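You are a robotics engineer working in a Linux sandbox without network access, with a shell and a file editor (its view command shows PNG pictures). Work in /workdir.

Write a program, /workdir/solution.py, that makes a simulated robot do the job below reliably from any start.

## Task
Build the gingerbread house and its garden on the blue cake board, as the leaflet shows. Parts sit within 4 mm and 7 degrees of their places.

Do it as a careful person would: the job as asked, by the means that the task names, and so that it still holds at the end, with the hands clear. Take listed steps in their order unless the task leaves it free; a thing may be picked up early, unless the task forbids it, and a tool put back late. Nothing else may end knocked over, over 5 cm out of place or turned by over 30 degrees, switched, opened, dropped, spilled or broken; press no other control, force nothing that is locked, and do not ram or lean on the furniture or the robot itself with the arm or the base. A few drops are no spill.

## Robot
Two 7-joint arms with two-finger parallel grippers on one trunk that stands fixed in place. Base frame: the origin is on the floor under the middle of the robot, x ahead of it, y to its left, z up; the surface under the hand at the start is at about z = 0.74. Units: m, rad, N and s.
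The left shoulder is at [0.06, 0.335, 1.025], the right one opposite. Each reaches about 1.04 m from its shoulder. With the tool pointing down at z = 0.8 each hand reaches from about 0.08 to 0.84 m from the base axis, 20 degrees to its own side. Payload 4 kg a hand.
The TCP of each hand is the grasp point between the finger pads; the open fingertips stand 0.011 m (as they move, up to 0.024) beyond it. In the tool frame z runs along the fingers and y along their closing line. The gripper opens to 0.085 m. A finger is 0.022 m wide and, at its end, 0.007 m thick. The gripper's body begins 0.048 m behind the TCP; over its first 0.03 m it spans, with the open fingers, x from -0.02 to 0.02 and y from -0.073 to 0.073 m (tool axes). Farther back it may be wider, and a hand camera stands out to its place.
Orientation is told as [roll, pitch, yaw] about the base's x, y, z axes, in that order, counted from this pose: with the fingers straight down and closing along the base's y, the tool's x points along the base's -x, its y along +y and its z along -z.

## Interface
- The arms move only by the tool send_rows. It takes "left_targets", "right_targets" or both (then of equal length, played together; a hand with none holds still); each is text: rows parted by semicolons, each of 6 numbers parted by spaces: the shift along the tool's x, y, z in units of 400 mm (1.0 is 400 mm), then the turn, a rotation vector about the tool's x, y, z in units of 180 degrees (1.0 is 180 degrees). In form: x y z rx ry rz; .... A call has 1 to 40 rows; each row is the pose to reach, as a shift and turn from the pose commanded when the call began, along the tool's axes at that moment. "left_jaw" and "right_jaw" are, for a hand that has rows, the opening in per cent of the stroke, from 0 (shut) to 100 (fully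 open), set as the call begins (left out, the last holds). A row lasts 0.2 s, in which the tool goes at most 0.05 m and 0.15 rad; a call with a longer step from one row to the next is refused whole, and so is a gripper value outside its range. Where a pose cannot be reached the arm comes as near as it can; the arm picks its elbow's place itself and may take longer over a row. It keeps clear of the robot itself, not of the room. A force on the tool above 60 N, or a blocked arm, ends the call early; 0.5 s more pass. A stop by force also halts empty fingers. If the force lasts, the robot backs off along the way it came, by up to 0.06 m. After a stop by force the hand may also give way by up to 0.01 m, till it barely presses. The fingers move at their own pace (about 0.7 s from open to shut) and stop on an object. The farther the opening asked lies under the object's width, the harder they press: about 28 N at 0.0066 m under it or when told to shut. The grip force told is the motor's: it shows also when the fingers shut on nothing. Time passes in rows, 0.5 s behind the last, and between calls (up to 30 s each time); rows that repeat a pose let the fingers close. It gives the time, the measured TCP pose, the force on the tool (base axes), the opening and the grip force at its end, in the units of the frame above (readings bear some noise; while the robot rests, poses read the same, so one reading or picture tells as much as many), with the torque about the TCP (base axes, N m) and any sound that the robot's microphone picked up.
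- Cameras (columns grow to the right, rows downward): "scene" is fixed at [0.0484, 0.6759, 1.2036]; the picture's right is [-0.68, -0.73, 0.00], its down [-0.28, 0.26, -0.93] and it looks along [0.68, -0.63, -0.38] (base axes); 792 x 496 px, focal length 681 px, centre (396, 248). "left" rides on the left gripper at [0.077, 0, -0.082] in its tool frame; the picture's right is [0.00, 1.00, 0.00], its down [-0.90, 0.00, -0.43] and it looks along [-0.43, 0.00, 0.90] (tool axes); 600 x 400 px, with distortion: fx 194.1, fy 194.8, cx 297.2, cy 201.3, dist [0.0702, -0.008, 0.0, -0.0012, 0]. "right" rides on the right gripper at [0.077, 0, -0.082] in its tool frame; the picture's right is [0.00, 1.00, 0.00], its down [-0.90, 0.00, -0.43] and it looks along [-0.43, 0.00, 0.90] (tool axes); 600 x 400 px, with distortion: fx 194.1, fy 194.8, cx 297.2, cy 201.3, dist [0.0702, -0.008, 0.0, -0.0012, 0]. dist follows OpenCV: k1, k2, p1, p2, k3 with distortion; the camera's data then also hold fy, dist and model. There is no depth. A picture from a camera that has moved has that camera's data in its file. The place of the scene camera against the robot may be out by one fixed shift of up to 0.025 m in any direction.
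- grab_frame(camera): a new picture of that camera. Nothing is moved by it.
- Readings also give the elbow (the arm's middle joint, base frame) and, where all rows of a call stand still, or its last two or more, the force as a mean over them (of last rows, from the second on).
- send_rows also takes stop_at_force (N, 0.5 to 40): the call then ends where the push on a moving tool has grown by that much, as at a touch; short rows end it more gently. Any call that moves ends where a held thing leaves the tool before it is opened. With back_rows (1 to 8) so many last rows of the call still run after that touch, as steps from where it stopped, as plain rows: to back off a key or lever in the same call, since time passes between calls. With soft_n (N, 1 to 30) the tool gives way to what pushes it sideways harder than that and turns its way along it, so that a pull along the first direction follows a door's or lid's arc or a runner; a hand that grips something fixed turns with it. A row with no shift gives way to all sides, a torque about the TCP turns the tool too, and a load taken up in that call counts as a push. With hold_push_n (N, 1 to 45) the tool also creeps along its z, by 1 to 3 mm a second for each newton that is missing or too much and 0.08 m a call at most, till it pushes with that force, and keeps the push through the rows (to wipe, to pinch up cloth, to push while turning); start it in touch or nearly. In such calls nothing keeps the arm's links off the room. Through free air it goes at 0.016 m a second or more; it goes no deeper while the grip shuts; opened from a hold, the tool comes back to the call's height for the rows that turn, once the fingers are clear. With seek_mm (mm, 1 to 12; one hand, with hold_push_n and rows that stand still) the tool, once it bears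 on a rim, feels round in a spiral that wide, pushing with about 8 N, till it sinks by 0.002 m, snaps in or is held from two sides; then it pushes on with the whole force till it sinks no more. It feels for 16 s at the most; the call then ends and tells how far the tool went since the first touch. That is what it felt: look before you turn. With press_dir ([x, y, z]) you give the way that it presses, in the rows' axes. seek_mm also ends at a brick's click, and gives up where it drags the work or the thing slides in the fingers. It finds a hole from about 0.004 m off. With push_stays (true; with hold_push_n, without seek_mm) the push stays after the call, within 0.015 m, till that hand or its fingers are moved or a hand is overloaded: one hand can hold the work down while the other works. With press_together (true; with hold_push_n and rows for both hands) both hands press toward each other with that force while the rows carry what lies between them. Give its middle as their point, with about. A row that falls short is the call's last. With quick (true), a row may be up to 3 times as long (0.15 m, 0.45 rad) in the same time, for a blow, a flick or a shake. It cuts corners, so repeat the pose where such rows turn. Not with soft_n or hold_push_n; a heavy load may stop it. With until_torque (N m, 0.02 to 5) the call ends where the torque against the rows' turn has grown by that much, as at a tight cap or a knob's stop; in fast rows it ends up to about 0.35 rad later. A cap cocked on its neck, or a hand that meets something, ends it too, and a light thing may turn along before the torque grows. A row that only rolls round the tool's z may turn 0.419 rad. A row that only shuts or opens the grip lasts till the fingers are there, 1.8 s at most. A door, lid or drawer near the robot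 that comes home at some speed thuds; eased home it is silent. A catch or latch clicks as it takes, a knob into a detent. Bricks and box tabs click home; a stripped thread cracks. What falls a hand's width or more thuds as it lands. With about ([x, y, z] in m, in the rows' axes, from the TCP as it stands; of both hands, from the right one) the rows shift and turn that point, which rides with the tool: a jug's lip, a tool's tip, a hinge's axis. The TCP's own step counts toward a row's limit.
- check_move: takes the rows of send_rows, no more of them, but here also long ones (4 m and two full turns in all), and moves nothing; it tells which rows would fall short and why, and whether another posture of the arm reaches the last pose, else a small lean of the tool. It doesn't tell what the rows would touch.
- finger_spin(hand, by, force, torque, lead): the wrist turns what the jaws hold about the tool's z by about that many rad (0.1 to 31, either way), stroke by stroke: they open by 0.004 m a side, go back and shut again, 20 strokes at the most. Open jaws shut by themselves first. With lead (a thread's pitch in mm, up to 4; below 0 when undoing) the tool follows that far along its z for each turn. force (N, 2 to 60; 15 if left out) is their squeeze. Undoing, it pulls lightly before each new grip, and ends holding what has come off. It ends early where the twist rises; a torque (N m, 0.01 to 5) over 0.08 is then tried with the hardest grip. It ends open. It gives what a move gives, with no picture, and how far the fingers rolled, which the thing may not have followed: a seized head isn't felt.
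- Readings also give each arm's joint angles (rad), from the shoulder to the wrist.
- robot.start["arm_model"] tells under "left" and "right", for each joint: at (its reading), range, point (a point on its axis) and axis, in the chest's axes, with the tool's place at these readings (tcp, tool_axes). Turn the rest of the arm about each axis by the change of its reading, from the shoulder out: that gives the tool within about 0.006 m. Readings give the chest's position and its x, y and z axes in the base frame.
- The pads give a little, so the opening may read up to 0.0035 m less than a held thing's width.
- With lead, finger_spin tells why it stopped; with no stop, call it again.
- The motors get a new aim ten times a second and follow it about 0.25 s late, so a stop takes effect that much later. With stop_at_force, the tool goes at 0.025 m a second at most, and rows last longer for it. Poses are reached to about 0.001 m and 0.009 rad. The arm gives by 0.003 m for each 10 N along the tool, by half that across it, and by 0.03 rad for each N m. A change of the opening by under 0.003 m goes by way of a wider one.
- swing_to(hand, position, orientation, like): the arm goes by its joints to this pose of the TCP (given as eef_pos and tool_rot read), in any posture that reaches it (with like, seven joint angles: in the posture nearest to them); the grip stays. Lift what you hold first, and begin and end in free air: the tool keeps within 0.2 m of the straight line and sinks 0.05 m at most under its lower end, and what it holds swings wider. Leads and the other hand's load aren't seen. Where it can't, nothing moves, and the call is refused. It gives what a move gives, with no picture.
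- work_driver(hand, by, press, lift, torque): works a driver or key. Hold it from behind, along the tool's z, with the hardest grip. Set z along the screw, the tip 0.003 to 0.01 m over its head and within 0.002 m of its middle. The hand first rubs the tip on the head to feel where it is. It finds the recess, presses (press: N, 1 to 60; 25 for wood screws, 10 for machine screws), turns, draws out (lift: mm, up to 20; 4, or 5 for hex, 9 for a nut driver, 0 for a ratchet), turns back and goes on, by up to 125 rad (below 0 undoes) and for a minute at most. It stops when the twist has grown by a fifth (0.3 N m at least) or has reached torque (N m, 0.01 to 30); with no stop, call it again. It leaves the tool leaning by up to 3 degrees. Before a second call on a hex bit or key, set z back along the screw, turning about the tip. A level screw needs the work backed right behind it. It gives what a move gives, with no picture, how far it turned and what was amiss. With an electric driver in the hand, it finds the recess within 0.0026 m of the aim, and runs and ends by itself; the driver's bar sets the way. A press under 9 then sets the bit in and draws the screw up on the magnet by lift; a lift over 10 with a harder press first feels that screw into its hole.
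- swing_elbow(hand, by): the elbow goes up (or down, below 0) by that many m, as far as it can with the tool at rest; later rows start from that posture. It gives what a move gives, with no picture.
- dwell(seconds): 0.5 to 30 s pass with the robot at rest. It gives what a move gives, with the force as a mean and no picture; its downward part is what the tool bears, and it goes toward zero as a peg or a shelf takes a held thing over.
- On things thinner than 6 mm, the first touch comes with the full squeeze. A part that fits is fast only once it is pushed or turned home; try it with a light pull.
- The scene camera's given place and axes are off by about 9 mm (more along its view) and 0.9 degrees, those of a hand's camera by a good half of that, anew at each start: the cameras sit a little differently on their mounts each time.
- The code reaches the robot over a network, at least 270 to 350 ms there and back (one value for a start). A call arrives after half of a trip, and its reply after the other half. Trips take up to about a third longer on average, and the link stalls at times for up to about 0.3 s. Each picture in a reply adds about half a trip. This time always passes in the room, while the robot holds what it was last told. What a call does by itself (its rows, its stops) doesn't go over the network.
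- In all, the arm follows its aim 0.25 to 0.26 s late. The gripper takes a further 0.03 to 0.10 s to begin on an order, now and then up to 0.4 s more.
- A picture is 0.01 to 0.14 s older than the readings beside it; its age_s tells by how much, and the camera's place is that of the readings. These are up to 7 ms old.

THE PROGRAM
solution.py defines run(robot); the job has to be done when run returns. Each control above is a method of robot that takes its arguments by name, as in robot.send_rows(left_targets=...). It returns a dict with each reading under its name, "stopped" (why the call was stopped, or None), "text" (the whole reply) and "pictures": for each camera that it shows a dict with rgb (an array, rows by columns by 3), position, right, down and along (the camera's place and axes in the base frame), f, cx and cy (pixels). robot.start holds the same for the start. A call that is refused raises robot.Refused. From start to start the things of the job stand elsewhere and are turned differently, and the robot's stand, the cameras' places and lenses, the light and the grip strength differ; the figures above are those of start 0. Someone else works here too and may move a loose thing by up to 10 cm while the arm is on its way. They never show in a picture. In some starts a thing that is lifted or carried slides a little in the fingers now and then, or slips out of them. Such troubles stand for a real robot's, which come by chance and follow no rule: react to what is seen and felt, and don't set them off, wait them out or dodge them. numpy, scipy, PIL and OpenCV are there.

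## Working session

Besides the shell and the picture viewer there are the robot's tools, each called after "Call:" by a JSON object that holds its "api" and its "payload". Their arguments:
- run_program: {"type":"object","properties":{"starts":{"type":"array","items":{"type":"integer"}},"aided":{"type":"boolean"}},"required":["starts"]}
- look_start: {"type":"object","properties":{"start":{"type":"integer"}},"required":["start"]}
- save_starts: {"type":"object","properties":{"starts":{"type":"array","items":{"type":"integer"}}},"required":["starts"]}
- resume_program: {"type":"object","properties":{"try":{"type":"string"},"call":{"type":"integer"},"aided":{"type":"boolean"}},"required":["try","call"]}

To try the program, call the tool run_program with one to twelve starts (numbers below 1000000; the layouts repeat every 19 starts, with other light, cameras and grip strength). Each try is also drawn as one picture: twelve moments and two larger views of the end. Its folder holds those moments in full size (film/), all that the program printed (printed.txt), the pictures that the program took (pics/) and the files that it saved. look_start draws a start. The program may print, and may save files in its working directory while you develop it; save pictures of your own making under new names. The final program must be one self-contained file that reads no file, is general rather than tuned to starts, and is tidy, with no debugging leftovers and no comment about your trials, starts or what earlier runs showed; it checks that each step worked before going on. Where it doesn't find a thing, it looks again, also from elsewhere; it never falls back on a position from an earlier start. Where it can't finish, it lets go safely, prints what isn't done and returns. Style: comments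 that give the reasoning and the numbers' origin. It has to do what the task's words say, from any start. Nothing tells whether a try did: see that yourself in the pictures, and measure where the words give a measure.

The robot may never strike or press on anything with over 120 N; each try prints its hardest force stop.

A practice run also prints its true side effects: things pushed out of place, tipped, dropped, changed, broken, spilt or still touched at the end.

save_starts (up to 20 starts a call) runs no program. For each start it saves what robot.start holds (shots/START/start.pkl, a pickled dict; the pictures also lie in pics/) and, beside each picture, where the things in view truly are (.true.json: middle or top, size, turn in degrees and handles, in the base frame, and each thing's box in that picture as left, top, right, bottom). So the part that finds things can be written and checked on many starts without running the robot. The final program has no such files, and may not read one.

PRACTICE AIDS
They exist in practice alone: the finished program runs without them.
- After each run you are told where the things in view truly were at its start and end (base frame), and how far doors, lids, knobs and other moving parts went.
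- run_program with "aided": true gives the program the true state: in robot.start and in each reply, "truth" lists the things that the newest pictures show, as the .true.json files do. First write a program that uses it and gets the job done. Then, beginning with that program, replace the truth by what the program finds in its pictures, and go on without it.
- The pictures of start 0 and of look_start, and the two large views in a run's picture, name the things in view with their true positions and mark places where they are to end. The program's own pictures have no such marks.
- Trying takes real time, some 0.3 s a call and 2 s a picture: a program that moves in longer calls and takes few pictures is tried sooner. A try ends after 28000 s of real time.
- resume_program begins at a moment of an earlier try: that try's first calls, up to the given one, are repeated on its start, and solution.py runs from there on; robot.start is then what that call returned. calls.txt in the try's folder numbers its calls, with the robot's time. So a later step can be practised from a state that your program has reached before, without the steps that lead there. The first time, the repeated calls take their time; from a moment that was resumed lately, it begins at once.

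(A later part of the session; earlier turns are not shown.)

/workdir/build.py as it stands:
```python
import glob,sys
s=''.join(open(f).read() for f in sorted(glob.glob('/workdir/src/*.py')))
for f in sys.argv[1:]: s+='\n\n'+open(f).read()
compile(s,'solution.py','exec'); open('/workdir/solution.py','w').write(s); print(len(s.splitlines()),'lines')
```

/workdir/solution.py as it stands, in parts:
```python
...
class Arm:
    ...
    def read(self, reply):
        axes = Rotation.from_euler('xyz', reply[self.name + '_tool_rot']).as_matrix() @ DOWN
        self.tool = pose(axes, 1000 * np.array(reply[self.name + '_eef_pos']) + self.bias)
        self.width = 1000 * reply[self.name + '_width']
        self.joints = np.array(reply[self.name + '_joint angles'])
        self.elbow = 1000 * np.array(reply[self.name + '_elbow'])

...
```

```bash
cd /workdir; cat src/80_job.py
```

```text
# ----------------------------------------------------------------------------------------- job

HANDOVER = 3    # the cost of a handover, in the units of the grasps' costs
AIMLESS = 30    # and that of taking a part with no plan for the rest


class Job(Scene):
    """Takes the parts to their places."""

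    def __init__(self, robot):
        super().__init__(robot)
        self.fewest, self.failures = np.inf, 0      # the fewest open places so far, and the troubles since
        self.attempts = 0                           # to pass a part on since it was gripped
        self.draws = []                             # how far left of its middle the board was gripped to draw it
        self.hemmed = None                          # the part for whose sake its neighbours are being taken away

    def misfit(self, body, place):
        """How far a part is from a place on the board; 1 is the task's 4 mm, or 5.5 of its 7 degrees.

        A part either stands upright or leans on its beads or its ring, by a little over 7 degrees. A
        lollipop's ball, which is then 6 mm aside, tells which far better than its thin stick does.
        """
        errors = inv(self.board.pose @ place @ body.shape.alike) @ body.place()
        points = np.array([NONE, body.shape.middle])
        if body.shape is LOLLIPOP:
            foot, ball = norm(carried(errors[0], LOLLIPOP.keys) - LOLLIPOP.keys, axis=1)
            return max(foot / 10, ball / 4)
        angles = np.degrees(norm(twist(errors)[:, 3:], axis=1))
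        return np.maximum(norm(carried(errors, points) - points, axis=-1).max(1) / 4, angles / 5.5).min()

    def open_places(self):
        """For each step its places that have no part yet, the farthest first. An accepted part has all the limit."""
        for body in self.parts():
            body.seat = next((place for step in STEPS for shape, place in step if shape is body.shape
                              and self.misfit(body, place) < (1.1 if body.seat is place else .9)), None)
        seats = [body.seat for body in self.parts()]
        return [sorted([(shape, place) for shape, place in step if not any(seat is place for seat in seats)],
                       key=lambda pair: -(self.board.pose @ pair[1])[0, 3]) for step in STEPS]

    def recount(self, point):
        """Also looks closely at each part that is near its place but seems not to sit; far pictures may mislead.

        A part that is not found holds the work up only when its turn has come.
        """
        super().recount(point)
        for (shape, place), body in itertools.product(sum(self.open_places(), []), self.parts()):
            if body.shape is shape and body.seat is None and self.misfit(body, place) < 2.5:
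                body.loosen(3, .1)
                self.inspect(self.nearer_arm(body.middle()), body, .7)
                body.seat = place if self.misfit(body, place) < 1 else None
        for shape, _ in sum(self.open_places(), [])[:1]:
            if shape in self.missing():
                raise Trouble(f'the {shape.name} is not to be seen', point)

    def holder(self):
        return next((arm for arm in self.arms if arm.held), None)

    # Planning.

    def sites(self, shape, poses, but, wider=0):
        return {arm: Site(arm, shape, poses, self.things(but), self.table, grasps(shape), wider) for arm in self.arms}

    def sources(self, body):
        """Where each arm can take a part. A standing plate may be leaned a little by the fingers, for more reach."""
        standing = body.shape not in (ROOF, CHIMNEY, LOLLIPOP) and body.pose[2, 2] > .99 and body.seat is None
        leans = np.array([0, -3, 3, -6, 6] if standing else [0])
        wider = 2 * body.shape.box[1, 2] * np.radians(abs(leans))
        return self.sites(body.shape, body.pose @ spin(leans, X), body, wider)

    def choose(self, shape, sources, targets):
        """The cost, number and arm of the best grasp: one that serves at the place too, else one for a handover."""
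        grips, widths, own = grasps(shape)

        def varied(size):
            return own + size * (1 + unit(grips[:, :3, 2] + grips[:, :3, 3] / 60) @ unit(RANDOM.normal(size=3)))

        costs = varied(min(self.failures, 3) / 2)       # what has failed is tried otherwise
        plans = [(*cheapest(costs, [source, targets[arm]]), arm) for arm, source in sources.items()]
        for size, (arm, source) in itertools.product((0, 1.5, 3, 3, 5), sources.items()):
            if min(plan[0] for plan in plans) > HANDOVER + 2 + size and np.isfinite(source.least).any():
                cost, last = cheapest(varied(size), [targets[arm.other]])
                if cost < np.inf:
                    cost, first = cheapest(costs, [source, Meeting(shape, grips[last], widths[last])], 400)
                    plans.append((cost + HANDOVER + own[last] + targets[arm.other].cost(last), first, arm))
        if min(plan[0] for plan in plans) == np.inf:
            plans = [(*cheapest(costs + AIMLESS, [source]), arm) for arm, source in sources.items()]
        return min(plans, key=lambda plan: plan[0])

    def easiest(self, body, holds, things, floor):
        """The cost, number and site of the best of these grasps of a body, whatever is to follow."""
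        sites = [Site(arm, body.shape, body.pose[None], things, floor, holds) for arm in self.arms]
        costs = holds[2] + RANDOM.uniform(0, min(self.failures, 3), len(holds[2]))
        return min([(*cheapest(costs, [site]), site) for site in sites], key=lambda plan: plan[0])

    def hemmer(self, body, holds):
        """The part that must go first so that a hand gets at this one, of the latest step that helps; or None."""
        near = [other for other in self.parts() if other is not body and norm(other.middle() - body.middle()) < 130]
        near.sort(key=lambda other: -PARTS.index(other.shape) if other.seat is not None else -np.inf)
        return next((other for count, other in enumerate(near, 1)
                     if self.easiest(body, holds, self.things(body, *near[:count]), self.table)[0] < np.inf), None)

    def landing(self, arm, goals):
        """What it costs to put the held part at one of the poses as it lies in the hand, the best pose and its lift.

        Where the hand has no room otherwise, the part goes in 2 degrees aslant; all slots have that much play.
        """
        for poses in (goals, np.concatenate([goals @ spin(lean, X) for lean in (-2, 2)])):
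            site = Site(arm, arm.held.shape, poses, self.things(), self.table, (inv(arm.held.pose)[None], [arm.width]))
            if site.cost(0) < np.inf:
                break
        return site.cost(0), poses[site.best[0][1]], site.lift

    def spots(self, count):
        """Random points on the table; it surely lies between the corners of the board and the racks."""
        corners = np.vstack([carried(body.pose, body.shape.keys) for body in self.bodies if body.shape in BASES])
        a, b = RANDOM.choice(corners, (2, count))
        return (a + (b - a) * RANDOM.uniform(.1, .9, (count, 1))) * (1, 1, 0) + self.table * Z

    def stations(self, giver, grip, width):
        """Yields poses of the giver's tool at which the other hand can take over: low, and not above the board."""
        count, body, taker = 20000, giver.held, giver.other
        second = body.pose @ grip
        places = self.spots(count) + np.outer(RANDOM.uniform(70, 260, count), Z)
        turns = frame(RANDOM.normal(0, .35, (count, 3)) - Z, RANDOM.normal(size=(count, 3)), places)
        tools = turns @ inv(frame(Z + second[:3, 2], second[:3, 2], carried(body.pose, body.shape.middle[None])[0]))
        cost = sum(np.maximum(arm.strain(at), arm.strain(backed(at, 1.5)))
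                   for arm, at in ((giver, tools), (taker, tools @ second)))
        above_board = ramp(norm((places - self.board.pose[:3, 3])[:, :2], axis=1), 200, 100)
        cost += (places[:, 2] - self.table) / 150 + above_board
        for tool in tools[np.argsort(cost)[:min(600, np.isfinite(cost).sum())]]:
            seconds = backed(tool @ second, [0, 1])
            rooms = giver.room(backed(tool, [0, 1]), self.things(), self.table, 2, seconds).min(0)
            least = min(rooms[0], gap(gripper(opening(width)), seconds, self.things(), self.table, 2).min())
            if least > 14 and rooms[2] > 40 and not giver.crossed(tool[None], seconds)[0]:
                yield tool

    # Handling.

    def expect_slide(self, arm):
        """The pads keep a part from moving across them, but it may have slid or turned between them."""
        pads = inv(arm.held.pose) @ shift((0, 0, fingertip(arm.width) - 8))
        arm.held.doubt = seen_from(pads, spreads((4, 1, 4), (.06, .12, .06)))

    def take(self, arm, body, grip, width, wider=0, lean=np.eye(4)):
        """Shuts the hand on a part, looking on the way whether it is still there."""
        before, views = body.place(), []
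        arm.jaws(opening(width + wider))
        for share in (2.5, 1):
            tool = arm.within(backed(before @ lean @ grip, share))
            if share == 1 or arm.strain(tool) < np.inf and arm.room(tool[None], self.things(), self.table)[0, 0] > 12:
                self.go(arm, tool)
                views = [arm.picture()]
                self.audit(views)
        body.doubt = body.doubt + seen_from(shift(body.shape.middle), spreads(1, .01))
        seen = measure(body, views, self.bodies) or credit(body, views, self.bodies)[0] > .2
        if not seen or body.shape.apart(body.place(), before) > 4:
            raise Trouble(f'the {body.shape.name} is not where the hand was to take it', body.middle())
        tool = body.place() @ lean @ grip
        arm.settle(backed(tool))
        try:
            if not arm.line(tool, 5, stop_at_force=7):
                arm.settle(tool)
            elif norm((arm.tool - tool)[:3, 3]) < 2.5:      # a fingertip is on the table
                arm.line(shift(1.5 * Z) @ arm.tool)
            else:
                raise Trouble(f'the hand met something on its way to the {body.shape.name}', body.middle())
            arm.jaws(0)
            if not -4 < arm.width - width < 2.5:
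                raise Trouble(f'the fingers shut to {arm.width:.1f} mm on the {body.shape.name}, not {width:.1f}',
                              body.middle())
        except Trouble:
            arm.jaws(opening(width + wider))
            arm.line(backed(tool), 8)
            raise
        off = (inv(arm.tool) @ tool)[:3, 3] * (1, 0, 1)     # the fingers centre the part between them
        arm.held, body.arm, body.pose, body.seat = body, arm, shift(off) @ inv(grip), None
        self.expect_slide(arm)
        self.attempts = 0

    def let_go(self, arm, at_first=0):
        """Opens the hand, at first by only so many mm, and draws it back."""
        body, arm.held, width = arm.held, None, arm.width
        if body.arm is arm:
            body.arm, body.pose = None, body.place()
        arm.jaws(width + at_first)
        arm.jaws(opening(width + 1))
        if arm.line(backed(arm.tool), 6):
            raise Trouble(f'the {arm.name} hand met something as it left the {body.shape.name}', body.middle())

    def seize(self, body, site, k):
        """Takes a body by grasp k of a site."""
        twin = site.best[k][1]
        self.make_room(site.arm, shift(np.outer((0, 1), site.lift)) @ site.tools[twin, k])
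        self.take(site.arm, body, site.grips[k], site.widths[k], site.wider[twin], inv(body.pose) @ site.poses[twin])

    def pick(self, bodies, goals, depth=0):
        """Takes up the one of these like parts that is easiest to bring to one of the goals.

        A fallen part is taken in any way that holds it, and one that is hemmed in is first freed of a neighbour.
        """
        shape, plans = bodies[0].shape, []
        for body in bodies:
            if blur_of(shape, body.doubt) > 1.2:
                body.loosen(3, .06)
                self.inspect(self.nearer_arm(body.middle()), body, .8)
            sources = self.sources(body)
            cost, k, arm = self.choose(shape, sources, self.sites(shape, goals, body))
            plans.append((cost, k, sources[arm], body))
            if cost < 2:
                break
        cost, k, site, body = min(plans, key=lambda plan: plan[0])
        neighbour = self.blocker(shape, body.pose, [body], unit(site.lift))
        if not neighbour and (cost > AIMLESS + 6 or cost > 8 and self.failures > 3):
            holds = rough_grasps(shape, body.pose, self.arms)
            rough = self.easiest(body, holds, self.things(body), self.table)
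            if rough[0] < cost - AIMLESS or rough[0] < np.inf and self.failures > 3 and RANDOM.random() < .5:
                cost, k, site = rough
            neighbour = cost == np.inf and self.hemmer(body, holds)
        if neighbour and depth < 3:
            self.hemmed = self.hemmed or body
            return self.pick([neighbour], self.board.pose @ self.aside(neighbour) @ neighbour.shape.alike, depth + 1)
        if cost == np.inf:
            raise Trouble(f'no hand can take the {shape.name} where it lies', body.middle())
        self.seize(body, site, k)
        if site.arm.line(shift(site.lift) @ site.arm.tool, 6):
            raise Trouble(f'the {shape.name} does not come free')

    def hand_over(self, giver, grip, width):
        body, taker = giver.held, giver.other
        self.park(taker)
        if not any(self.reach(giver, tool) for tool in itertools.islice(self.stations(giver, grip, width), 5)):
            raise Trouble(f'there is no room to hand the {body.shape.name} over')
        self.expect_slide(giver)
        self.inspect(taker, body, .7, [giver.picture()])
        tool = body.place() @ grip
        room = Meeting(body.shape, inv(body.pose), giver.width).room(grip, width)
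        if room > 1 and taker.strain(backed(tool, [0, 1])).max() < np.inf:
            self.take(taker, body, grip, width)
            self.let_go(giver)

    def put(self, arm, place, exact):
        """Holds the part over its place, measures it against the board, lowers it by touch and lets go if it sits."""
        body, eye = arm.held, arm.other

        def stops(goals):
            cost, goal, lift = self.landing(arm, goals)
            if cost == np.inf:
                raise Trouble(f'the {body.shape.name} cannot be set down as it lies in the hand')
            tool = goal @ inv(body.pose)
            return np.array([shift(lift) @ tool, tool, backed(tool)])

        busy = stops(self.board.pose @ place @ body.shape.alike)
        self.make_room(arm, busy)
        self.go(arm, busy[0])
        self.expect_slide(arm)
        if exact or self.attempts < 6:
            views = self.inspect(eye, body, .65, [arm.picture()], busy)
            self.audit(views)
            if not self.follow(self.board, views):
                raise Trouble('the cake board is not where it was', self.board.middle())
            # Fitted together, part and board share what is left of the cameras' errors.
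            self.expect_slide(arm)
            self.board.loosen((3, 3, .4), (.001, .001, .02))
            fit(views, [self.board, body], self.bodies, (2, 2, 2))
        goals = self.board.pose @ place @ body.shape.alike
        turns = norm(twist(inv(goals) @ body.place())[:, 3:], axis=1)
        if turns.min() > .3:
            raise Trouble(f'the {body.shape.name} has turned so far in the fingers that the hand must come anew')
        busy = above, tool, _ = stops(goals[turns < turns.min() + .15])
        if np.any(eye.room(eye.tool[None], [], self.table, 1, busy) < MARGINS / 2):
            self.park(eye)
        arm.settle(above)
        self.lower(arm, tool, 40 if not exact else 2.3 if body.shape is LOLLIPOP else 1.5)
        try:
            if exact:
                self.confirm(arm, place, busy)
        except Trouble:
            arm.line(above, 4)
            raise
        # A drop, or a push of 3 mm at the ball, tips a lollipop. So it has been lowered till it surely
        # bears on the board, and the fingers stay close round it while it comes to rest.
        self.let_go(arm, 3.3 if exact and body.shape is LOLLIPOP else 0)
        body.loosen(1.2, .03)
        views = [eye.picture(), arm.picture()]
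        self.follow(self.board, views)
        self.audit(views)
        seen = measure(body, views, self.bodies) and blur_of(body.shape, body.doubt) <= 1.5
        if not seen or exact and self.misfit(body, place) > .6:
            body.loosen(1.5, .04)
            self.inspect(arm, body, .7, views)
        if exact and self.misfit(body, place) > .9:
            raise Trouble(f'the {body.shape.name} does not sit', body.middle())

    def confirm(self, arm, place, busy):
        """Makes sure that the part in the hand has gone home, and has not just turned in the fingers."""
        body, eye = arm.held, arm.other
        self.expect_slide(arm)
        known, views = (body.pose, body.doubt), [eye.picture(), arm.picture()]
        self.follow(self.board, views)
        seen = measure(body, views, self.bodies) and blur_of(body.shape, body.doubt) <= 2
        if not seen or self.misfit(body, place) > .75:
            body.pose, body.doubt = known
            self.inspect(eye, body, 1.4, views, busy)
        if self.misfit(body, place) > .75 or blur_of(body.shape, body.doubt) > 2.5 + self.failures:
            raise Trouble(f'the {body.shape.name} did not go home', body.middle())

    def lower(self, arm, tool, beyond):
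        """Lowers the held part to where the tool is at this pose, or so many mm beyond, till it touches.

        The last 3 mm go so slowly that the arm's lag adds only 4 N.
        """
        entry = headroom(arm.held.shape, tool @ arm.held.pose, self.things(), self.table, 2.5)
        for height, step, force in ((entry, 4, 7), (3, 2.5, 7), (-beyond, 1, 4)):
            if height <= entry and arm.line(shift(height * Z) @ tool, step, stop_at_force=force):
                return

    def bring(self, bodies, place, exact=True):
        """The next move in bringing one of these like parts to a place: picking up, handing over or putting down."""
        shape, arm = bodies[0].shape, self.holder()
        goals = self.board.pose @ place @ shape.alike
        if not arm:
            return self.pick(bodies, goals)
        direct = self.landing(arm, goals)[0] + 2 * self.attempts
        self.attempts += 1
        if direct > 2 * HANDOVER + 1 and self.attempts < 5:
            meeting = Meeting(shape, inv(arm.held.pose), arm.width)
            cost, k, _ = self.choose(shape, {arm.other: meeting}, self.sites(shape, goals, arm.held))
            if cost + HANDOVER < min(direct, AIMLESS):
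                return self.hand_over(arm, meeting.grips[k], meeting.widths[k])
        if direct > AIMLESS / 2 and exact:      # it is put down, to be taken up in another way
            place, exact = self.aside(arm.held), False
        self.put(arm, place, exact)

    def aside(self, body):
        """A free place beside the board where a part can rest, if it is held then as it lies in the hand.

        One that lies askew in the hand may also be set down on its lowest corner, to sink flat from there.
        """
        shape, count = body.shape, 400
        tilts = {ROOF: [90], LOLLIPOP: [79]}.get(shape, [0, 0, 90])
        rests = spin(RANDOM.choice(tilts, count), X)
        askew = (np.arange(count) % 4 == 0) & bool(body.arm)
        rests[askew] = pose(body.place()[:3, :3])
        poses = spin(RANDOM.uniform(0, 360, count)) @ rests
        poses = shift(self.spots(count) + np.outer(3 * askew - carried(poses, shape.skin)[..., 2].min(1), Z)) @ poses
        rooms = gap(shape, poses, self.things(body), every=3)
        for tray in self.bodies:
            if shape is ROOF and tray.shape is TRAY:    # too big for most gaps, it can lie across the two strips there
                across = np.linspace((5, 204.5, 13.5), (175, 204.5, 13.5), count // 20)
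                poses[1::20] = tray.pose @ shift(across) @ spin(90, X)
                rooms[1::20] = gap(shape, poses[1::20], self.things(body, tray), every=3)
        free = np.flatnonzero(rooms >= 15)
        if not len(free):
            raise Trouble(f'there is no room to put the {shape.name} aside')
        hands = frame(-Z, X, poses[free, :3, 3] + 30 * Z)
        free = free[np.argsort(gap(gripper(40), hands, self.things(body), every=9) < 15, kind='stable')][:30]
        costs = [self.landing(body.arm, at @ shape.alike)[0] if body.arm else 0 for at in poses[free]]
        return inv(self.board.pose) @ poses[free[np.argmin(costs + np.where(askew, 8, -2 * poses[:, 2, 2])[free])]]

    def blocker(self, shape, at, but, way=Z):
        """The part that must go first so that a shape can sink to this pose or rise from it; None if there is none."""
        for body in sorted(self.parts(), key=lambda body: -body.middle()[2]):
            loose = body.seat is None
            there = body.pose if loose else self.board.pose @ body.seat
            least = 0 if loose else -2.5    # seated parts are meant to touch
            if body not in but and gap(shape, leaving(at, way)[::2], [(body.shape, there)]).min() < least:
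                return self.blocker(body.shape, there, [*but, body]) or body
        return None

    def draw_board(self, places):
        """Draws the board nearer by a lollipop's ring if it is so far that a hand would have to lean into the house.

        That begins with places 770 mm ahead. It comes at most 40 mm nearer than it stood at first, to stay within 5 cm.
        """
        board, before = self.board, self.board.pose
        if max((before @ place)[0, 3] for _, place in places) < 770 or len(self.draws) > 3:
            return False
        others = [(body.shape, body.pose) for body in self.bodies if not self.over(board, before, body.middle())]
        steps = np.arange(0, self.first_place[0] - before[0, 3] - 41, -5)
        gaps = gap(BOARD, shift(np.outer(steps, X)) @ before, others)
        way = 5 * np.cumprod(gaps[1:] > np.minimum(gaps[:1] - 1, 5)).sum()
        if way < 15:
            return False
        # The pads' lowest corner stays 2 mm above the board. Drawn by a ring far beside its middle
        # the board turns, so it then comes half the way by each ring.
        rings = [place for shape, place in sum(STEPS, []) if shape is LOLLIPOP]
        rings, yaws, leans = zip(*itertools.product(rings, range(0, 360, 15), range(-30, 31, 10)))
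        heights = 2 + 11 * abs(np.sin(np.radians(leans)))
        tips = shift(np.outer(heights, Z)) @ rings @ spin(yaws) @ spin(leans, Y) @ frame(-Z, X)
        sides = (before @ tips - before)[:, 1, 3]
        holds = tips @ shift(-fingertip(15) * Z), np.full(len(tips), 15), abs(sides + sum(self.draws)) / 40
        cost, k, site = self.easiest(board, holds, self.things(board), before[2, 3])
        self.draws.append(sides[k])
        way = way if abs(sides[k]) < 50 else min(way, 25)
        if cost < np.inf:
            self.seize(board, site, k)
            try:
                site.arm.line(shift(-way * X) @ site.arm.aim, 3, stop_at_force=20)
            finally:
                self.let_go(site.arm)
                self.carry(board, before)
            self.recount(board.middle())
        return True

    def advance(self):
        """Makes the next move; returns False when all parts sit."""
        places = sum(self.open_places(), [])
        if len(places) < self.fewest:
            self.fewest, self.failures = len(places), 0
        if not places:
            return False
        self.unwind()
        (shape, place), arm = places[0], self.holder()
        if not arm and self.draw_board(places):
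            return True
        if self.hemmed in self.parts():
            body = arm.held if arm else self.hemmed
            self.bring([body], self.aside(body), exact=False)
            return True
        self.hemmed = None
        loose = [body for body in self.parts() if body.seat is None]
        strays = [body for body in loose if self.over(self.board, self.board.pose, body.middle(), 10)]
        likes = [arm.held] if arm else [body for body in strays if body.shape is shape][:1]
        likes = likes or [body for body in loose if body.shape is shape]
        if not likes:
            raise Trouble(f'no {shape.name} is in sight', self.board.middle())
        obstacle = self.blocker(shape, self.board.pose @ place, likes)
        if not arm:
            obstacle = obstacle or next((body for body in strays if body.shape is not shape), None)
        if arm and (obstacle or arm.held.shape is not shape):
            self.bring(likes, self.aside(arm.held), exact=False)
        elif obstacle:
            self.bring([obstacle], self.aside(obstacle), exact=False)
        else:
            self.bring(likes, place)
        return True

    def recover(self, trouble):
        """Finds out how things stand after a trouble."""
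        for arm in self.arms:
            if arm.held:
                body, arm.held = arm.held, None
                arm.jaws(0)     # so that the fingers have had time to shut, if they are empty
                if arm.width > 3:
                    arm.held = body
                else:
                    self.bodies.remove(body)
        self.unwind()
        if trouble.point is not None or self.missing():
            self.recount(self.board.middle() if trouble.point is None else trouble.point)

    def build(self):
        """Goes on till a last look shows all parts seated, or till too much has failed in a row."""
        trouble, checked = None, False
        while self.failures < 14:
            try:
                if not self.known:
                    self.explore()
                elif trouble:
                    self.recover(trouble)
                trouble = None
                if self.advance():
                    checked = False
                    self.failures += .2     # so that moves which lead nowhere come to an end too
                elif checked:
                    return
                else:
                    self.recount(self.board.middle())
                    checked = True
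            except Exception as error:      # a sum that fails must not leave a part in the hand either
                print(f'Trouble: {error}.')
                trouble = error if isinstance(error, Trouble) else Trouble(str(error))
                self.failures += 1

    def finish(self):
        """Puts down what is still held, takes both hands away and tells what is not done."""
        for arm in self.arms:
            for _ in range(3):
                with suppress(Trouble):
                    if arm.held:
                        self.put(arm, self.aside(arm.held), exact=False)
            with suppress(Trouble):
                if arm.held:    # with no way to a free place, it is set on whatever is below
                    arm.line(shift((self.table - arm.tool[2, 3]) * Z) @ arm.tool, 3, stop_at_force=4)
                    self.let_go(arm)
        for arm in self.arms * 2:
            with suppress(Trouble):
                self.park(arm)
        names = [shape.name for step in (self.open_places() if self.known else STEPS) for shape, _ in step]
        print('Not in place: ' + ', '.join(names) + '.' if names else 'All parts sit in their places.')


def run(robot):
    job = Job(robot)
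    job.build()
    job.finish()
```

```bash
cd /workdir; diff -r tmp/src_run021 src; cat exp/hooks.py | head -80; df -h . | tail -1; free -m
```

```text
diff -r tmp/src_run021/60_grasps.py src/60_grasps.py
87a88,89
>     if shape is LOLLIPOP:           # a pad that lies partly under the ball nudges it as the hand opens
>         costs += 2 * abs(tools[:, 2, 1])
diff -r tmp/src_run021/70_scene.py src/70_scene.py
265,266d264
<         if self.missing():
<             raise Trouble(f'the {self.missing()[0].name} is not to be seen', point)
286c284
<             if body in suspects or credit(body, near, self.bodies)[1] > 150:
---
>             if body in suspects or credit(body, near, self.bodies)[1] > (400 if body.seat is None else 150):
diff -r tmp/src_run021/80_job.py src/80_job.py
19c19
<         """How far a part is from a place on the board; 1 is the task's limit of 4 mm or 7 degrees.
---
>         """How far a part is from a place on the board; 1 is the task's 4 mm, or 5.5 of its 7 degrees.
21,22c21,22
<         A lollipop either stands upright in its ring or leans on it by a little over 7 degrees. Its
<         ball, which is then 6 mm aside, tells which far better than its thin stick does.
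---
>         A part either stands upright or leans on its beads or its ring, by a little over 7 degrees. A
>         lollipop's ball, which is then 6 mm aside, tells which far better than its thin stick does.
30c30
<         return np.maximum(norm(carried(errors, points) - points, axis=-1).max(1) / 4, angles / 7).min()
---
>         return np.maximum(norm(carried(errors, points) - points, axis=-1).max(1) / 4, angles / 5.5).min()
42c42,45
<         """Also looks closely at each part that is near its place but seems not to sit; far pictures may mislead."""
---
>         """Also looks closely at each part that is near its place but seems not to sit; far pictures may mislead.
> 
>         A part that is not found holds the work up only when its turn has come.
>         """
46c49
<                 body.loosen(2.5, .05)
---
>                 body.loosen(3, .1)
48a52,54
>         for shape, _ in sum(self.open_places(), [])[:1]:
>             if shape in self.missing():
>                 raise Trouble(f'the {shape.name} is not to be seen', point)
268c274
<         self.lower(arm, tool, 1.5 if exact else 40)
---
>         self.lower(arm, tool, 40 if not exact else 2.3 if body.shape is LOLLIPOP else 1.5)
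275,281c281,283
<         if exact and body.shape is LOLLIPOP:
<             # A push of 3 mm at the ball tips it. So the stick is first freed of the board, and the
<             # fingers open just enough to let it drop between them.
<             arm.line(shift(1.5 * Z) @ arm.aim)
<             self.let_go(arm, 3.3)
<         else:
<             self.let_go(arm)
---
>         # A drop, or a push of 3 mm at the ball, tips a lollipop. So it has been lowered till it surely
>         # bears on the board, and the fingers stay close round it while it comes to rest.
>         self.let_go(arm, 3.3 if exact and body.shape is LOLLIPOP else 0)
# ---- practice hooks
import time, pickle, os, traceback, resource, functools
np.set_printoptions(suppress=True,linewidth=220,precision=2)
_F=None; _T0=time.time(); _N=[0,0,0.]; _STORE={}
def log(*a):
    global _F
    _F=_F or open('log.txt','w')
    _F.write('[%d r%.0f c%.0f s%.0f] '%(_N[0],time.time()-_T0,time.process_time(),_N[2])+' '.join(map(str,a))+'\n'); _F.flush()
class Enough(BaseException): pass
def print(*a):
    log('PRINT',*a); _STORE['tr']=_STORE.get('tr',0)+1
    if _STORE['tr']>TROUBLES: raise Enough()
TROUBLES,MINUTES=16,140
def ps(m): return '%s z%s x%s'%(m[:3,3].round(1),m[:3,2],m[:3,0])
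def tw(m): return (twist(m)*np.repeat((1,57.3),3)).round(1)
def _chk(h,k):
    j=_STORE['job']; a=j.arms[h=='right']; P=a.aim@untwist(np.array([x.split() for x in k[h+'_targets'].split(';')],float)*np.repeat((400,np.pi),3))
    log('ROOM',a.room(P,j.things(),j.table).round().T.tolist(),'elbow off',[norm(x.elbow-x.bones(x.tool)[0]).round() for x in j.arms],a.joints)
    pickle.dump((h,P,[(x.tool,x.joints,x.elbow) for x in j.arms]),open('chk%d.pkl'%_N[0],'wb'))
class Spy:
    def __init__(s,r): s.r=r; s.start=r.start; s.Refused=r.Refused
    def __getattr__(s,n):
        def f(**k):
            if time.time()-_T0>60*MINUTES: raise Enough()
            try: r=getattr(s.r,n)(**k)
            except s.Refused as e: log('REFUSED',n,e); raise
            _N[0]+=1; _N[2]=r.get('time',_N[2])
            h=k.get('hand') or k.get('camera') or ('left' if 'left_targets' in k else 'right')
            if n=='grab_frame': _STORE['truth']=r.get('truth')
            elif n=='check_move':
                if str(r.get(h+' hand would fall short')).startswith('row'): log('CHECK',r['text']); _chk(h,k)
            else:
                snd=[l for l in r['text'].split('\n') if 'sound' in l.lower() or 'thud' in l]
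                log('   .',n,h,str(k.get(h+'_targets','')).count(';')+1,{a:np.round(b,2).tolist() for a,b in k.items() if 'targets' not in a and a!='hand'} or '',np.array(r[h+'_eef_pos'])*1000,'q',np.array(r[h+'_joint angles']),'F',r[h+'_ft_force'],'w',r[h+'_width'],(r['stopped'] or '')[-150:],snd or '')
            return r
        return f
_pic=Arm.picture
def _picture(s):
    v=_pic(s); v.n=_N[1]; _N[1]+=1
    pickle.dump(dict(arm=s.name,tools={a.name:t for a,t in v.tools.items()},widths={a.name:a.width for a in v.tools},rgb=v.rgb,mounts={a.name:a.mount.pose for a in v.tools},white=np.nanmedian(s.whites,axis=0),truth=_STORE.get('truth'),
        bodies=snap()),open('v%03d.pkl'%v.n,'wb'))
    log('  pic',v.n,s.name); return v
Arm.picture=_picture
def snap():
    j=_STORE['job']; return [(b.shape.name,b.pose,b.arm and b.arm.name,b.shape.box) for b in j.bodies]
def save_state():
    j=_STORE['job']
    pickle.dump(dict(bodies=snap(),doubts=[b.doubt for b in j.bodies],table=j.table,mounts={a.name:a.mount.pose for a in j.arms},whites={a.name:a.whites for a in j.arms},bias={a.name:a.bias for a in j.arms},n=list(_N),lens=_STORE['lens']),open('state%04d.pkl'%_N[0],'wb'))
def begin(robot,cls,state=None):
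    r=Spy(robot)
    if state:
        p=pickle.load(open(state,'rb')); r.start=dict(r.start); r.start['pictures']=p['lens']; r.start.setdefault('chest position',[0,0,1.025]); r.start.setdefault('arm_model',pickle.load(open('/workdir/runs/006_start4/log.pkl','rb'))['start']['arm_model']); _N[:]=p['n']
    j=_STORE['job']=cls(r); _STORE['lens']={h:{k:(v if k!='rgb' else np.zeros((400,600,0))) for k,v in r.start['pictures'][h].items()} for h in('left','right')}
    pickle.dump(_STORE['lens'],open('lens.pkl','wb'))
    if state:
        A={a.name:a for a in j.arms}; named={s.name:s for s in PARTS+[BOARD,RACK,TRAY]}
        for h,a in A.items(): a.mount.pose=p['mounts'][h]; a.whites=p['whites'][h]; a.bias=p['bias'][h]; a.read(r.start)
        for (name,at,arm,box),d in zip(p['bodies'],p['doubts']):
            b=leaflet(at,box[1,1]) if name=='leaflet' else Body(named[name],at,d)
            if arm: b.arm=A[arm]; A[arm].held=b
            j.bodies.append(b)
        j.board=j.bodies[0]; j.first_place=j.board.pose[:3,3]+40*X; j.table=p['table']; j.known=True
    return j
def finish():
    j=_STORE['job']
    log('SEATS',[(b.shape.name[:6],round(float(j.misfit(b,b.seat)),2)) for b in j.parts() if b.seat is not None])
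    log('END; open',[s.name for s,_ in sum(j.open_places(),[])],'memory MB',resource.getrusage(0).ru_maxrss//1024); pickle.dump(dict(bodies=snap(),table=j.table,mounts={a.name:a.mount.pose for a in j.arms}),open('end.pkl','wb'))
def wrap(cls,name,show=lambda a,r:'',before=None):
    f=getattr(cls,name) if cls else globals()[name]
    def g(*a,**k):
        t=time.process_time()
        if before: before(a)
        r=f(*a,**k)
        m=show(a,r)
        if m is not None: log(name,*(m if isinstance(m,tuple) else (m,)),'(%.1fs)'%(time.process_time()-t))
        return r
    setattr(cls,name,g) if cls else globals().__setitem__(name,g)
wrap(None,'search',lambda a,r:(a[0].name,r and ps(r.pose)))
wrap(None,'search_base',lambda a,r:(a[0].name,r and ps(r.pose)))
wrap(None,'find_leaflet',lambda a,r:(len(a[0]),r and (ps(r.pose),r.shape.box[1,1])))
/dev/vda        252G  8.7G   73G  11% /
               total        used        free      shared  buff/cache   available
Mem:            3984         335        3285          13         610        3649
Swap:              0           0           0
```

```bash
cd /workdir; python build.py exp/hooks.py; python -c "import ast;ast.parse(open('solution.py').read())"; wc -l solution.py
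```

```text
2471 lines
2471 solution.py
```

Call:
{"api": "run_program", "payload": {"starts": [96,98,99,101,102,104,107,108]}}

```text
start 96: the program ran to its end; ended at 1952 s after 1391 calls; force stops 0; side effects: none; picture: runs/022_start96/film.png
truly, at the start (base frame, m): blue cake board middle [0.595, 0.117, 0.752], turned 79.0 degrees; gingerbread door gable middle [0.596, 0.387, 0.797], turned -91.0 degrees; gingerbread window gable middle [0.661, 0.386, 0.797], turned -91.0 degrees; gingerbread wall middle [0.466, 0.389, 0.776], turned -91.0 degrees; forked tree half middle [0.467, 0.524, 0.78], turned -91.0 degrees; pointed tree half middle [0.597, 0.522, 0.795], turned -91.0 degrees; gingerbread fence middle [0.508, -0.179, 0.766], turned -81.0 degrees; gingerbread roof panel middle [0.637, -0.161, 0.77], turned -81.0 degrees; lollipop middle [0.56, -0.315, 0.756], turned 45.0 degrees; gingerbread wall middle [0.531, 0.388, 0.776], turned -91.0 degrees; forked tree half middle [0.532, 0.523, 0.78], turned -91.0 degrees; pointed tree half middle [0.662, 0.521, 0.795], turned -91.0 degrees; gingerbread fence middle [0.527, -0.302, 0.766], turned -81.0 degrees; gingerbread roof panel middle [0.732, -0.253, 0.763], turned 106.0 degrees; lollipop middle [0.588, -0.259, 0.76], turned -119.0 degrees; gingerbread gate middle [0.435, -0.164, 0.77], turned -81.0 degrees
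truly, at the end (base frame, m): blue cake board middle [0.595, 0.117, 0.752], turned 79.0 degrees; gingerbread door gable middle [0.611, 0.115, 0.801], turned 80.0 degrees; gingerbread window gable middle [0.529, 0.13, 0.801], turned 80.0 degrees; gingerbread wall middle [0.577, 0.157, 0.78], turned 169.0 degrees; forked tree half middle [0.586, 0.229, 0.784], turned -100.0 degrees; pointed tree half middle [0.585, 0.229, 0.799], turned 170.0 degrees; gingerbread fence middle [0.69, 0.191, 0.77], turned -101.0 degrees; gingerbread roof panel middle [0.576, 0.158, 0.831], turned 80.0 degrees; lollipop middle [0.615, 0.032, 0.784], turned -161.0 degrees; gingerbread wall middle [0.564, 0.086, 0.78], turned 169.0 degrees; forked tree half middle [0.546, 0.016, 0.784], turned 80.0 degrees; pointed tree half middle [0.546, 0.016, 0.799], turned 170.0 degrees; gingerbread roof panel middle [0.563, 0.087, 0.831], turned -100.0 degrees; lollipop middle [0.644, 0.189, 0.784], turned -18.0 degrees; gingerbread gate middle [0.674, 0.102, 0.774], turned -101.0 degrees; gingerbread chimney middle [0.569, 0.122, 0.867], turned -100.0 degrees

start 98: the program ran to its end; ended at 1607 s after 1144 calls; force stops 0; side effects: none; picture: runs/022_start98/film.png
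truly, at the start (base frame, m): blue cake board middle [0.521, 0.02, 0.752], turned 175.0 degrees; gingerbread door gable middle [0.587, 0.317, 0.797], turned -73.0 degrees; gingerbread window gable middle [0.649, 0.336, 0.797], turned -73.0 degrees; gingerbread wall middle [0.463, 0.28, 0.776], turned -73.0 degrees; forked tree half middle [0.423, 0.409, 0.78], turned -73.0 degrees; pointed tree half middle [0.548, 0.447, 0.795], turned -73.0 degrees; gingerbread fence middle [0.473, -0.271, 0.766], turned -82.0 degrees; gingerbread roof panel middle [0.613, -0.163, 0.763], turned -103.0 degrees; lollipop middle [0.372, -0.319, 0.752], turned -86.0 degrees; gingerbread wall middle [0.525, 0.299, 0.776], turned -73.0 degrees; forked tree half middle [0.486, 0.428, 0.78], turned -73.0 degrees; pointed tree half middle [0.61, 0.465, 0.795], turned -73.0 degrees; gingerbread fence middle [0.489, -0.393, 0.766], turned -82.0 degrees; gingerbread roof panel middle [0.64, -0.469, 0.764], turned -164.0 degrees; lollipop middle [0.518, -0.351, 0.756], turned 15.0 degrees; gingerbread gate middle [0.4, -0.254, 0.77], turned -82.0 degrees
truly, at the end (base frame, m): blue cake board middle [0.521, 0.02, 0.752], turned 175.0 degrees; gingerbread door gable middle [0.522, 0.036, 0.801], turned 175.0 degrees; gingerbread window gable middle [0.515, -0.047, 0.801], turned 175.0 degrees; gingerbread wall middle [0.555, -0.008, 0.78], turned -95.0 degrees; forked tree half middle [0.627, -0.021, 0.784], turned -5.0 degrees; pointed tree half middle [0.626, -0.021, 0.799], turned 85.0 degrees; gingerbread fence middle [0.618, 0.091, 0.77], turned 175.0 degrees; gingerbread roof panel middle [0.554, -0.009, 0.831], turned 175.0 degrees; lollipop middle [0.604, 0.047, 0.784], turned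 -19.0 degrees; gingerbread wall middle [0.483, -0.002, 0.78], turned -95.0 degrees; forked tree half middle [0.41, -0.001, 0.784], turned 175.0 degrees; pointed tree half middle [0.41, -0.001, 0.799], turned -95.0 degrees; gingerbread fence middle [0.438, 0.108, 0.77], turned -5.0 degrees; gingerbread roof panel middle [0.483, -0.003, 0.831], turned -5.0 degrees; lollipop middle [0.445, 0.062, 0.784], turned 53.0 degrees; gingerbread gate middle [0.529, 0.1, 0.774], turned -5.0 degrees

start 99: the program ran to its end; ended at 1556 s after 1059 calls; force stops 0; side effects: none; picture: runs/022_start99/film.png
truly, at the start (base frame, m): blue cake board middle [0.549, -0.011, 0.752], turned -77.0 degrees; gingerbread door gable middle [0.543, 0.272, 0.797], turned -103.0 degrees; gingerbread window gable middle [0.606, 0.257, 0.797], turned -103.0 degrees; gingerbread wall middle [0.416, 0.302, 0.776], turned -103.0 degrees; forked tree half middle [0.447, 0.434, 0.78], turned -103.0 degrees; pointed tree half middle [0.574, 0.404, 0.795], turned -103.0 degrees; gingerbread fence middle [0.48, -0.283, 0.766], turned -90.0 degrees; gingerbread roof panel middle [0.584, -0.263, 0.769], turned -179.0 degrees; lollipop middle [0.379, -0.137, 0.748], turned -117.0 degrees; gingerbread wall middle [0.48, 0.287, 0.776], turned -103.0 degrees; forked tree half middle [0.511, 0.419, 0.78], turned -103.0 degrees; pointed tree half middle [0.637, 0.389, 0.795], turned -103.0 degrees; gingerbread fence middle [0.48, -0.407, 0.766], turned -90.0 degrees; gingerbread roof panel middle [0.675, -0.454, 0.763], turned 171.0 degrees; lollipop middle [0.511, -0.547, 0.748], turned 133.0 degrees; gingerbread gate middle [0.41, -0.257, 0.77], turned -90.0 degrees
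truly, at the end (base frame, m): blue cake board middle [0.549, -0.011, 0.752], turned -77.0 degrees; gingerbread door gable middle [0.532, -0.016, 0.801], turned -77.0 degrees; pointed tree half middle [0.555, 0.102, 0.799], turned 13.0 degrees; gingerbread fence middle [0.49, -0.115, 0.77], turned 102.0 degrees; gingerbread roof panel middle [0.582, -0.041, 0.831], turned 103.0 degrees; lollipop middle [0.498, 0.06, 0.784], turned 22.0 degrees; gingerbread wall middle [0.565, 0.029, 0.78], turned 13.0 degrees; forked tree half middle [0.554, 0.102, 0.784], turned -77.0 degrees; gingerbread fence middle [0.451, 0.061, 0.77], turned -77.0 degrees; gingerbread roof panel middle [0.565, 0.029, 0.831], turned -77.0 degrees; lollipop middle [0.533, -0.096, 0.784], turned -173.0 degrees; gingerbread gate middle [0.47, -0.028, 0.774], turned 102.0 degrees; gingerbread chimney middle [0.575, -0.006, 0.867], turned -77.0 degrees; cheese mould middle [0.525, -0.845, 0.77], turned -90.0 degrees; cooling rack middle [0.529, -0.345, 0.751], turned -90.0 degrees; cooling rack middle [0.528, 0.329, 0.748], turned -104.0 degrees

start 101: the program ran to its end; ended at 1561 s after 1147 calls; force stops 0; side effects: none; picture: runs/022_start101/film.png
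truly, at the start (base frame, m): blue cake board middle [0.565, 0.101, 0.752], turned -4.0 degrees; gingerbread door gable middle [0.586, 0.305, 0.797], turned -91.0 degrees; gingerbread window gable middle [0.651, 0.304, 0.797], turned -91.0 degrees; gingerbread wall middle [0.456, 0.306, 0.776], turned -91.0 degrees; forked tree half middle [0.457, 0.441, 0.78], turned -91.0 degrees; pointed tree half middle [0.587, 0.44, 0.795], turned -91.0 degrees; gingerbread fence middle [0.517, -0.157, 0.766], turned -88.0 degrees; gingerbread roof panel middle [0.662, -0.272, 0.77], turned 88.0 degrees; lollipop middle [0.471, -0.041, 0.748], turned -16.0 degrees; gingerbread wall middle [0.521, 0.305, 0.776], turned -91.0 degrees; forked tree half middle [0.522, 0.44, 0.78], turned -91.0 degrees; pointed tree half middle [0.652, 0.439, 0.795], turned -91.0 degrees; gingerbread fence middle [0.522, -0.281, 0.766], turned -88.0 degrees; gingerbread roof panel middle [0.51, -0.423, 0.752], turned 101.0 degrees; lollipop middle [0.663, -0.082, 0.752], turned -167.0 degrees; gingerbread gate middle [0.446, -0.134, 0.77], turned -88.0 degrees
truly, at the end (base frame, m): blue cake board middle [0.565, 0.101, 0.752], turned -4.0 degrees; gingerbread door gable middle [0.564, 0.085, 0.801], turned -3.0 degrees; gingerbread window gable middle [0.569, 0.169, 0.801], turned -4.0 degrees; gingerbread wall middle [0.603, 0.124, 0.78], turned 86.0 degrees; forked tree half middle [0.675, 0.124, 0.784], turned 176.0 degrees; pointed tree half middle [0.675, 0.124, 0.799], turned 86.0 degrees; gingerbread fence middle [0.65, 0.015, 0.77], turned -3.0 degrees; gingerbread roof panel middle [0.602, 0.125, 0.831], turned 177.0 degrees; lollipop middle [0.643, 0.061, 0.784], turned -62.0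 degrees; gingerbread wall middle [0.531, 0.129, 0.78], turned 86.0 degrees; forked tree half middle [0.458, 0.139, 0.784], turned -4.0 degrees; pointed tree half middle [0.458, 0.139, 0.799], turned 87.0 degrees; gingerbread fence middle [0.47, 0.028, 0.77], turned -3.0 degrees; gingerbread roof panel middle [0.53, 0.13, 0.831], turned 177.0 degrees; lollipop middle [0.483, 0.072, 0.784], turned 144.0 degrees; gingerbread chimney middle [0.566, 0.126, 0.867], turned 177.0 degrees

start 102: the program ran to its end; ended at 2111 s after 1455 calls; force stops 0; side effects: none; picture: runs/022_start102/film.png
truly, at the start (base frame, m): blue cake board middle [0.542, 0.042, 0.752], turned -166.0 degrees; gingerbread door gable middle [0.563, 0.308, 0.797], turned -86.0 degrees; gingerbread window gable middle [0.628, 0.312, 0.797], turned -86.0 degrees; gingerbread wall middle [0.433, 0.299, 0.776], turned -86.0 degrees; forked tree half middle [0.424, 0.434, 0.78], turned -86.0 degrees; pointed tree half middle [0.554, 0.442, 0.795], turned -86.0 degrees; gingerbread fence middle [0.497, -0.274, 0.766], turned -101.0 degrees; gingerbread roof panel middle [0.651, -0.268, 0.77], turned 22.0 degrees; lollipop middle [0.774, -0.337, 0.748], turned 133.0 degrees; gingerbread wall middle [0.498, 0.303, 0.776], turned -86.0 degrees; forked tree half middle [0.489, 0.438, 0.78], turned -86.0 degrees; pointed tree half middle [0.619, 0.447, 0.795], turned -86.0 degrees; gingerbread fence middle [0.473, -0.396, 0.766], turned -101.0 degrees; gingerbread roof panel middle [0.548, -0.481, 0.768], turned 173.0 degrees; lollipop middle [0.354, -0.404, 0.753], turned 17.0 degrees; gingerbread gate middle [0.433, -0.235, 0.77], turned -101.0 degrees
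truly, at the end (base frame, m): blue cake board middle [0.542, 0.042, 0.752], turned -166.0 degrees; gingerbread door gable middle [0.537, 0.057, 0.801], turned -166.0 degrees; gingerbread window gable middle [0.558, -0.024, 0.801], turned -166.0 degrees; gingerbread wall middle [0.583, 0.025, 0.78], turned -76.0 degrees; forked tree half middle [0.655, 0.038, 0.784], turned -166.0 degrees; pointed tree half middle [0.655, 0.038, 0.799], turned 104.0 degrees; gingerbread fence middle [0.612, 0.141, 0.77], turned -167.0 degrees; gingerbread roof panel middle [0.582, 0.026, 0.831], turned 14.0 degrees; lollipop middle [0.456, 0.057, 0.784], turned -143.0 degrees; gingerbread wall middle [0.513, 0.008, 0.78], turned -76.0 degrees; forked tree half middle [0.445, -0.014, 0.784], turned -166.0 degrees; pointed tree half middle [0.444, -0.014, 0.799], turned 104.0 degrees; gingerbread fence middle [0.437, 0.098, 0.77], turned 13.0 degrees; gingerbread roof panel middle [0.512, 0.008, 0.831], turned 14.0 degrees; lollipop middle [0.612, 0.095, 0.784], turned -120.0 degrees; gingerbread gate middle [0.524, 0.12, 0.774], turned 13.0 degrees

start 104: the program ran to its end; ended at 1506 s after 1091 calls; force stops 0; side effects: none; picture: runs/022_start104/film.png
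truly, at the start (base frame, m): blue cake board middle [0.639, 0.054, 0.752], turned -90.0 degrees; gingerbread door gable middle [0.568, 0.345, 0.797], turned -106.0 degrees; gingerbread window gable middle [0.631, 0.327, 0.797], turned -106.0 degrees; gingerbread wall middle [0.443, 0.381, 0.776], turned -106.0 degrees; forked tree half middle [0.481, 0.511, 0.78], turned -106.0 degrees; pointed tree half middle [0.606, 0.475, 0.795], turned -106.0 degrees; gingerbread fence middle [0.53, -0.183, 0.766], turned -90.0 degrees; gingerbread roof panel middle [0.709, -0.195, 0.768], turned 7.0 degrees; lollipop middle [0.437, -0.033, 0.748], turned 179.0 degrees; gingerbread wall middle [0.506, 0.363, 0.776], turned -106.0 degrees; forked tree half middle [0.543, 0.493, 0.78], turned -106.0 degrees; pointed tree half middle [0.668, 0.457, 0.795], turned -106.0 degrees; gingerbread fence middle [0.53, -0.307, 0.766], turned -90.0 degrees; gingerbread roof panel middle [0.659, -0.352, 0.77], turned 139.0 degrees; lollipop middle [0.371, -0.319, 0.74], turned 108.0 degrees; gingerbread gate middle [0.46, -0.157, 0.77], turned -90.0 degrees
truly, at the end (base frame, m): blue cake board middle [0.639, 0.054, 0.752], turned -90.0 degrees; gingerbread door gable middle [0.622, 0.055, 0.801], turned -90.0 degrees; gingerbread window gable middle [0.706, 0.055, 0.801], turned 90.0 degrees; gingerbread wall middle [0.664, 0.09, 0.78], turned 179.0 degrees; forked tree half middle [0.669, -0.054, 0.784], turned 90.0 degrees; pointed tree half middle [0.669, -0.054, 0.799], turned 179.0 degrees; gingerbread fence middle [0.559, -0.035, 0.77], turned 90.0 degrees; gingerbread roof panel middle [0.664, 0.091, 0.831], turned 90.0 degrees; lollipop middle [0.604, -0.026, 0.784],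 turned 176.0 degrees; gingerbread wall middle [0.664, 0.018, 0.78], turned 179.0 degrees; forked tree half middle [0.67, 0.162, 0.784], turned -90.0 degrees; pointed tree half middle [0.67, 0.162, 0.799], turned -180.0 degrees; gingerbread fence middle [0.56, 0.145, 0.77], turned 90.0 degrees; gingerbread roof panel middle [0.664, 0.019, 0.831], turned -90.0 degrees; lollipop middle [0.604, 0.135, 0.784], turned 50.0 degrees; gingerbread gate middle [0.558, 0.054, 0.774], turned 90.0 degrees

start 107: the program ran to its end; ended at 1946 s after 1300 calls; force stops 0; side effects: none; picture: runs/022_start107/film.png
truly, at the start (base frame, m): blue cake board middle [0.631, -0.024, 0.752], turned 92.0 degrees; gingerbread door gable middle [0.657, 0.319, 0.797], turned -78.0 degrees; gingerbread window gable middle [0.721, 0.334, 0.797], turned -78.0 degrees; gingerbread wall middle [0.53, 0.291, 0.776], turned -78.0 degrees; forked tree half middle [0.501, 0.423, 0.78], turned -78.0 degrees; pointed tree half middle [0.628, 0.451, 0.795], turned -78.0 degrees; gingerbread fence middle [0.589, -0.284, 0.766], turned -87.0 degrees; gingerbread roof panel middle [0.814, -0.294, 0.762], turned 97.0 degrees; lollipop middle [0.624, -0.362, 0.756], turned 8.0 degrees; gingerbread wall middle [0.594, 0.305, 0.776], turned -78.0 degrees; forked tree half middle [0.565, 0.437, 0.78], turned -78.0 degrees; pointed tree half middle [0.692, 0.465, 0.795], turned -78.0 degrees; gingerbread fence middle [0.597, -0.408, 0.766], turned -87.0 degrees; gingerbread roof panel middle [0.766, -0.441, 0.77], turned 161.0 degrees; lollipop middle [0.487, -0.066, 0.748], turned -23.0 degrees; gingerbread gate middle [0.518, -0.262, 0.77], turned -87.0 degrees
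truly, at the end (base frame, m): blue cake board middle [0.631, -0.024, 0.752], turned 92.0 degrees; gingerbread door gable middle [0.646, -0.023, 0.801], turned -88.0 degrees; gingerbread window gable middle [0.562, -0.025, 0.801], turned 92.0 degrees; gingerbread wall middle [0.606, -0.061, 0.78], turned -178.0 degrees; pointed tree half middle [0.604, -0.133, 0.799], turned -178.0 degrees; gingerbread roof panel middle [0.603, 0.012, 0.831], turned 92.0 degrees; lollipop middle [0.664, 0.057, 0.784], turned -71.0 degrees; gingerbread wall middle [0.604, 0.011, 0.78], turned 2.0 degrees; forked tree half middle [0.597, 0.084, 0.784], turned 92.0 degrees; pointed tree half middle [0.597, 0.084, 0.799], turned -178.0 degrees; gingerbread fence middle [0.708, 0.07, 0.77], turned -88.0 degrees; gingerbread roof panel middle [0.607, -0.06, 0.831], turned 92.0 degrees; gingerbread gate middle [0.711, -0.022, 0.774], turned -89.0 degrees; gingerbread chimney middle [0.605, -0.024, 0.867], turned -88.0 degrees; cheese mould middle [0.625, -0.795, 0.77], turned -90.0 degrees; cooling rack middle [0.617, 0.364, 0.748], turned -78.0 degrees

start 108: the program ran to its end; ended at 1554 s after 1073 calls; force stops 0; side effects: none; picture: runs/022_start108/film.png
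truly, at the start (base frame, m): blue cake board middle [0.572, 0.089, 0.752], turned -1.0 degrees; gingerbread door gable middle [0.583, 0.324, 0.797], turned -92.0 degrees; gingerbread window gable middle [0.648, 0.322, 0.797], turned -92.0 degrees; gingerbread wall middle [0.453, 0.33, 0.776], turned -92.0 degrees; forked tree half middle [0.459, 0.465, 0.78], turned -92.0 degrees; pointed tree half middle [0.589, 0.459, 0.795], turned -92.0 degrees; gingerbread fence middle [0.548, -0.127, 0.766], turned -88.0 degrees; gingerbread roof panel middle [0.678, -0.126, 0.77], turned -88.0 degrees; lollipop middle [0.469, -0.342, 0.748], turned -37.0 degrees; gingerbread wall middle [0.518, 0.327, 0.776], turned -92.0 degrees; forked tree half middle [0.524, 0.462, 0.78], turned -92.0 degrees; pointed tree half middle [0.654, 0.456, 0.795], turned -92.0 degrees; gingerbread fence middle [0.552, -0.251, 0.766], turned -88.0 degrees; gingerbread roof panel middle [0.726, -0.263, 0.769], turned 82.0 degrees; lollipop middle [0.412, -0.333, 0.748], turned -170.0 degrees; gingerbread gate middle [0.478, -0.103, 0.77], turned -88.0 degrees
truly, at the end (base frame, m): blue cake board middle [0.572, 0.089, 0.752], turned -1.0 degrees; gingerbread door gable middle [0.571, 0.071, 0.801], turned 178.0 degrees; gingerbread window gable middle [0.574, 0.156, 0.801], turned -2.0 degrees; gingerbread wall middle [0.609, 0.112, 0.78], turned 89.0 degrees; forked tree half middle [0.681, 0.117, 0.784], turned 179.0 degrees; pointed tree half middle [0.681, 0.116, 0.799], turned 89.0 degrees; gingerbread fence middle [0.66, 0.006, 0.77], turned -1.0 degrees; gingerbread roof panel middle [0.608, 0.112, 0.831], turned -2.0 degrees; lollipop middle [0.49, 0.056, 0.784], turned 133.0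 degrees; gingerbread wall middle [0.537, 0.114, 0.78], turned 89.0 degrees; forked tree half middle [0.464, 0.121, 0.784], turned -1.0 degrees; pointed tree half middle [0.465, 0.121, 0.799], turned 88.0 degrees; gingerbread fence middle [0.479, 0.012, 0.77], turned 179.0 degrees; gingerbread roof panel middle [0.536, 0.115, 0.831], turned 178.0 degrees; lollipop middle [0.651, 0.052, 0.784], turned -170.0 degrees; gingerbread chimney middle [0.572, 0.115, 0.867], turned -2.0 degrees
```

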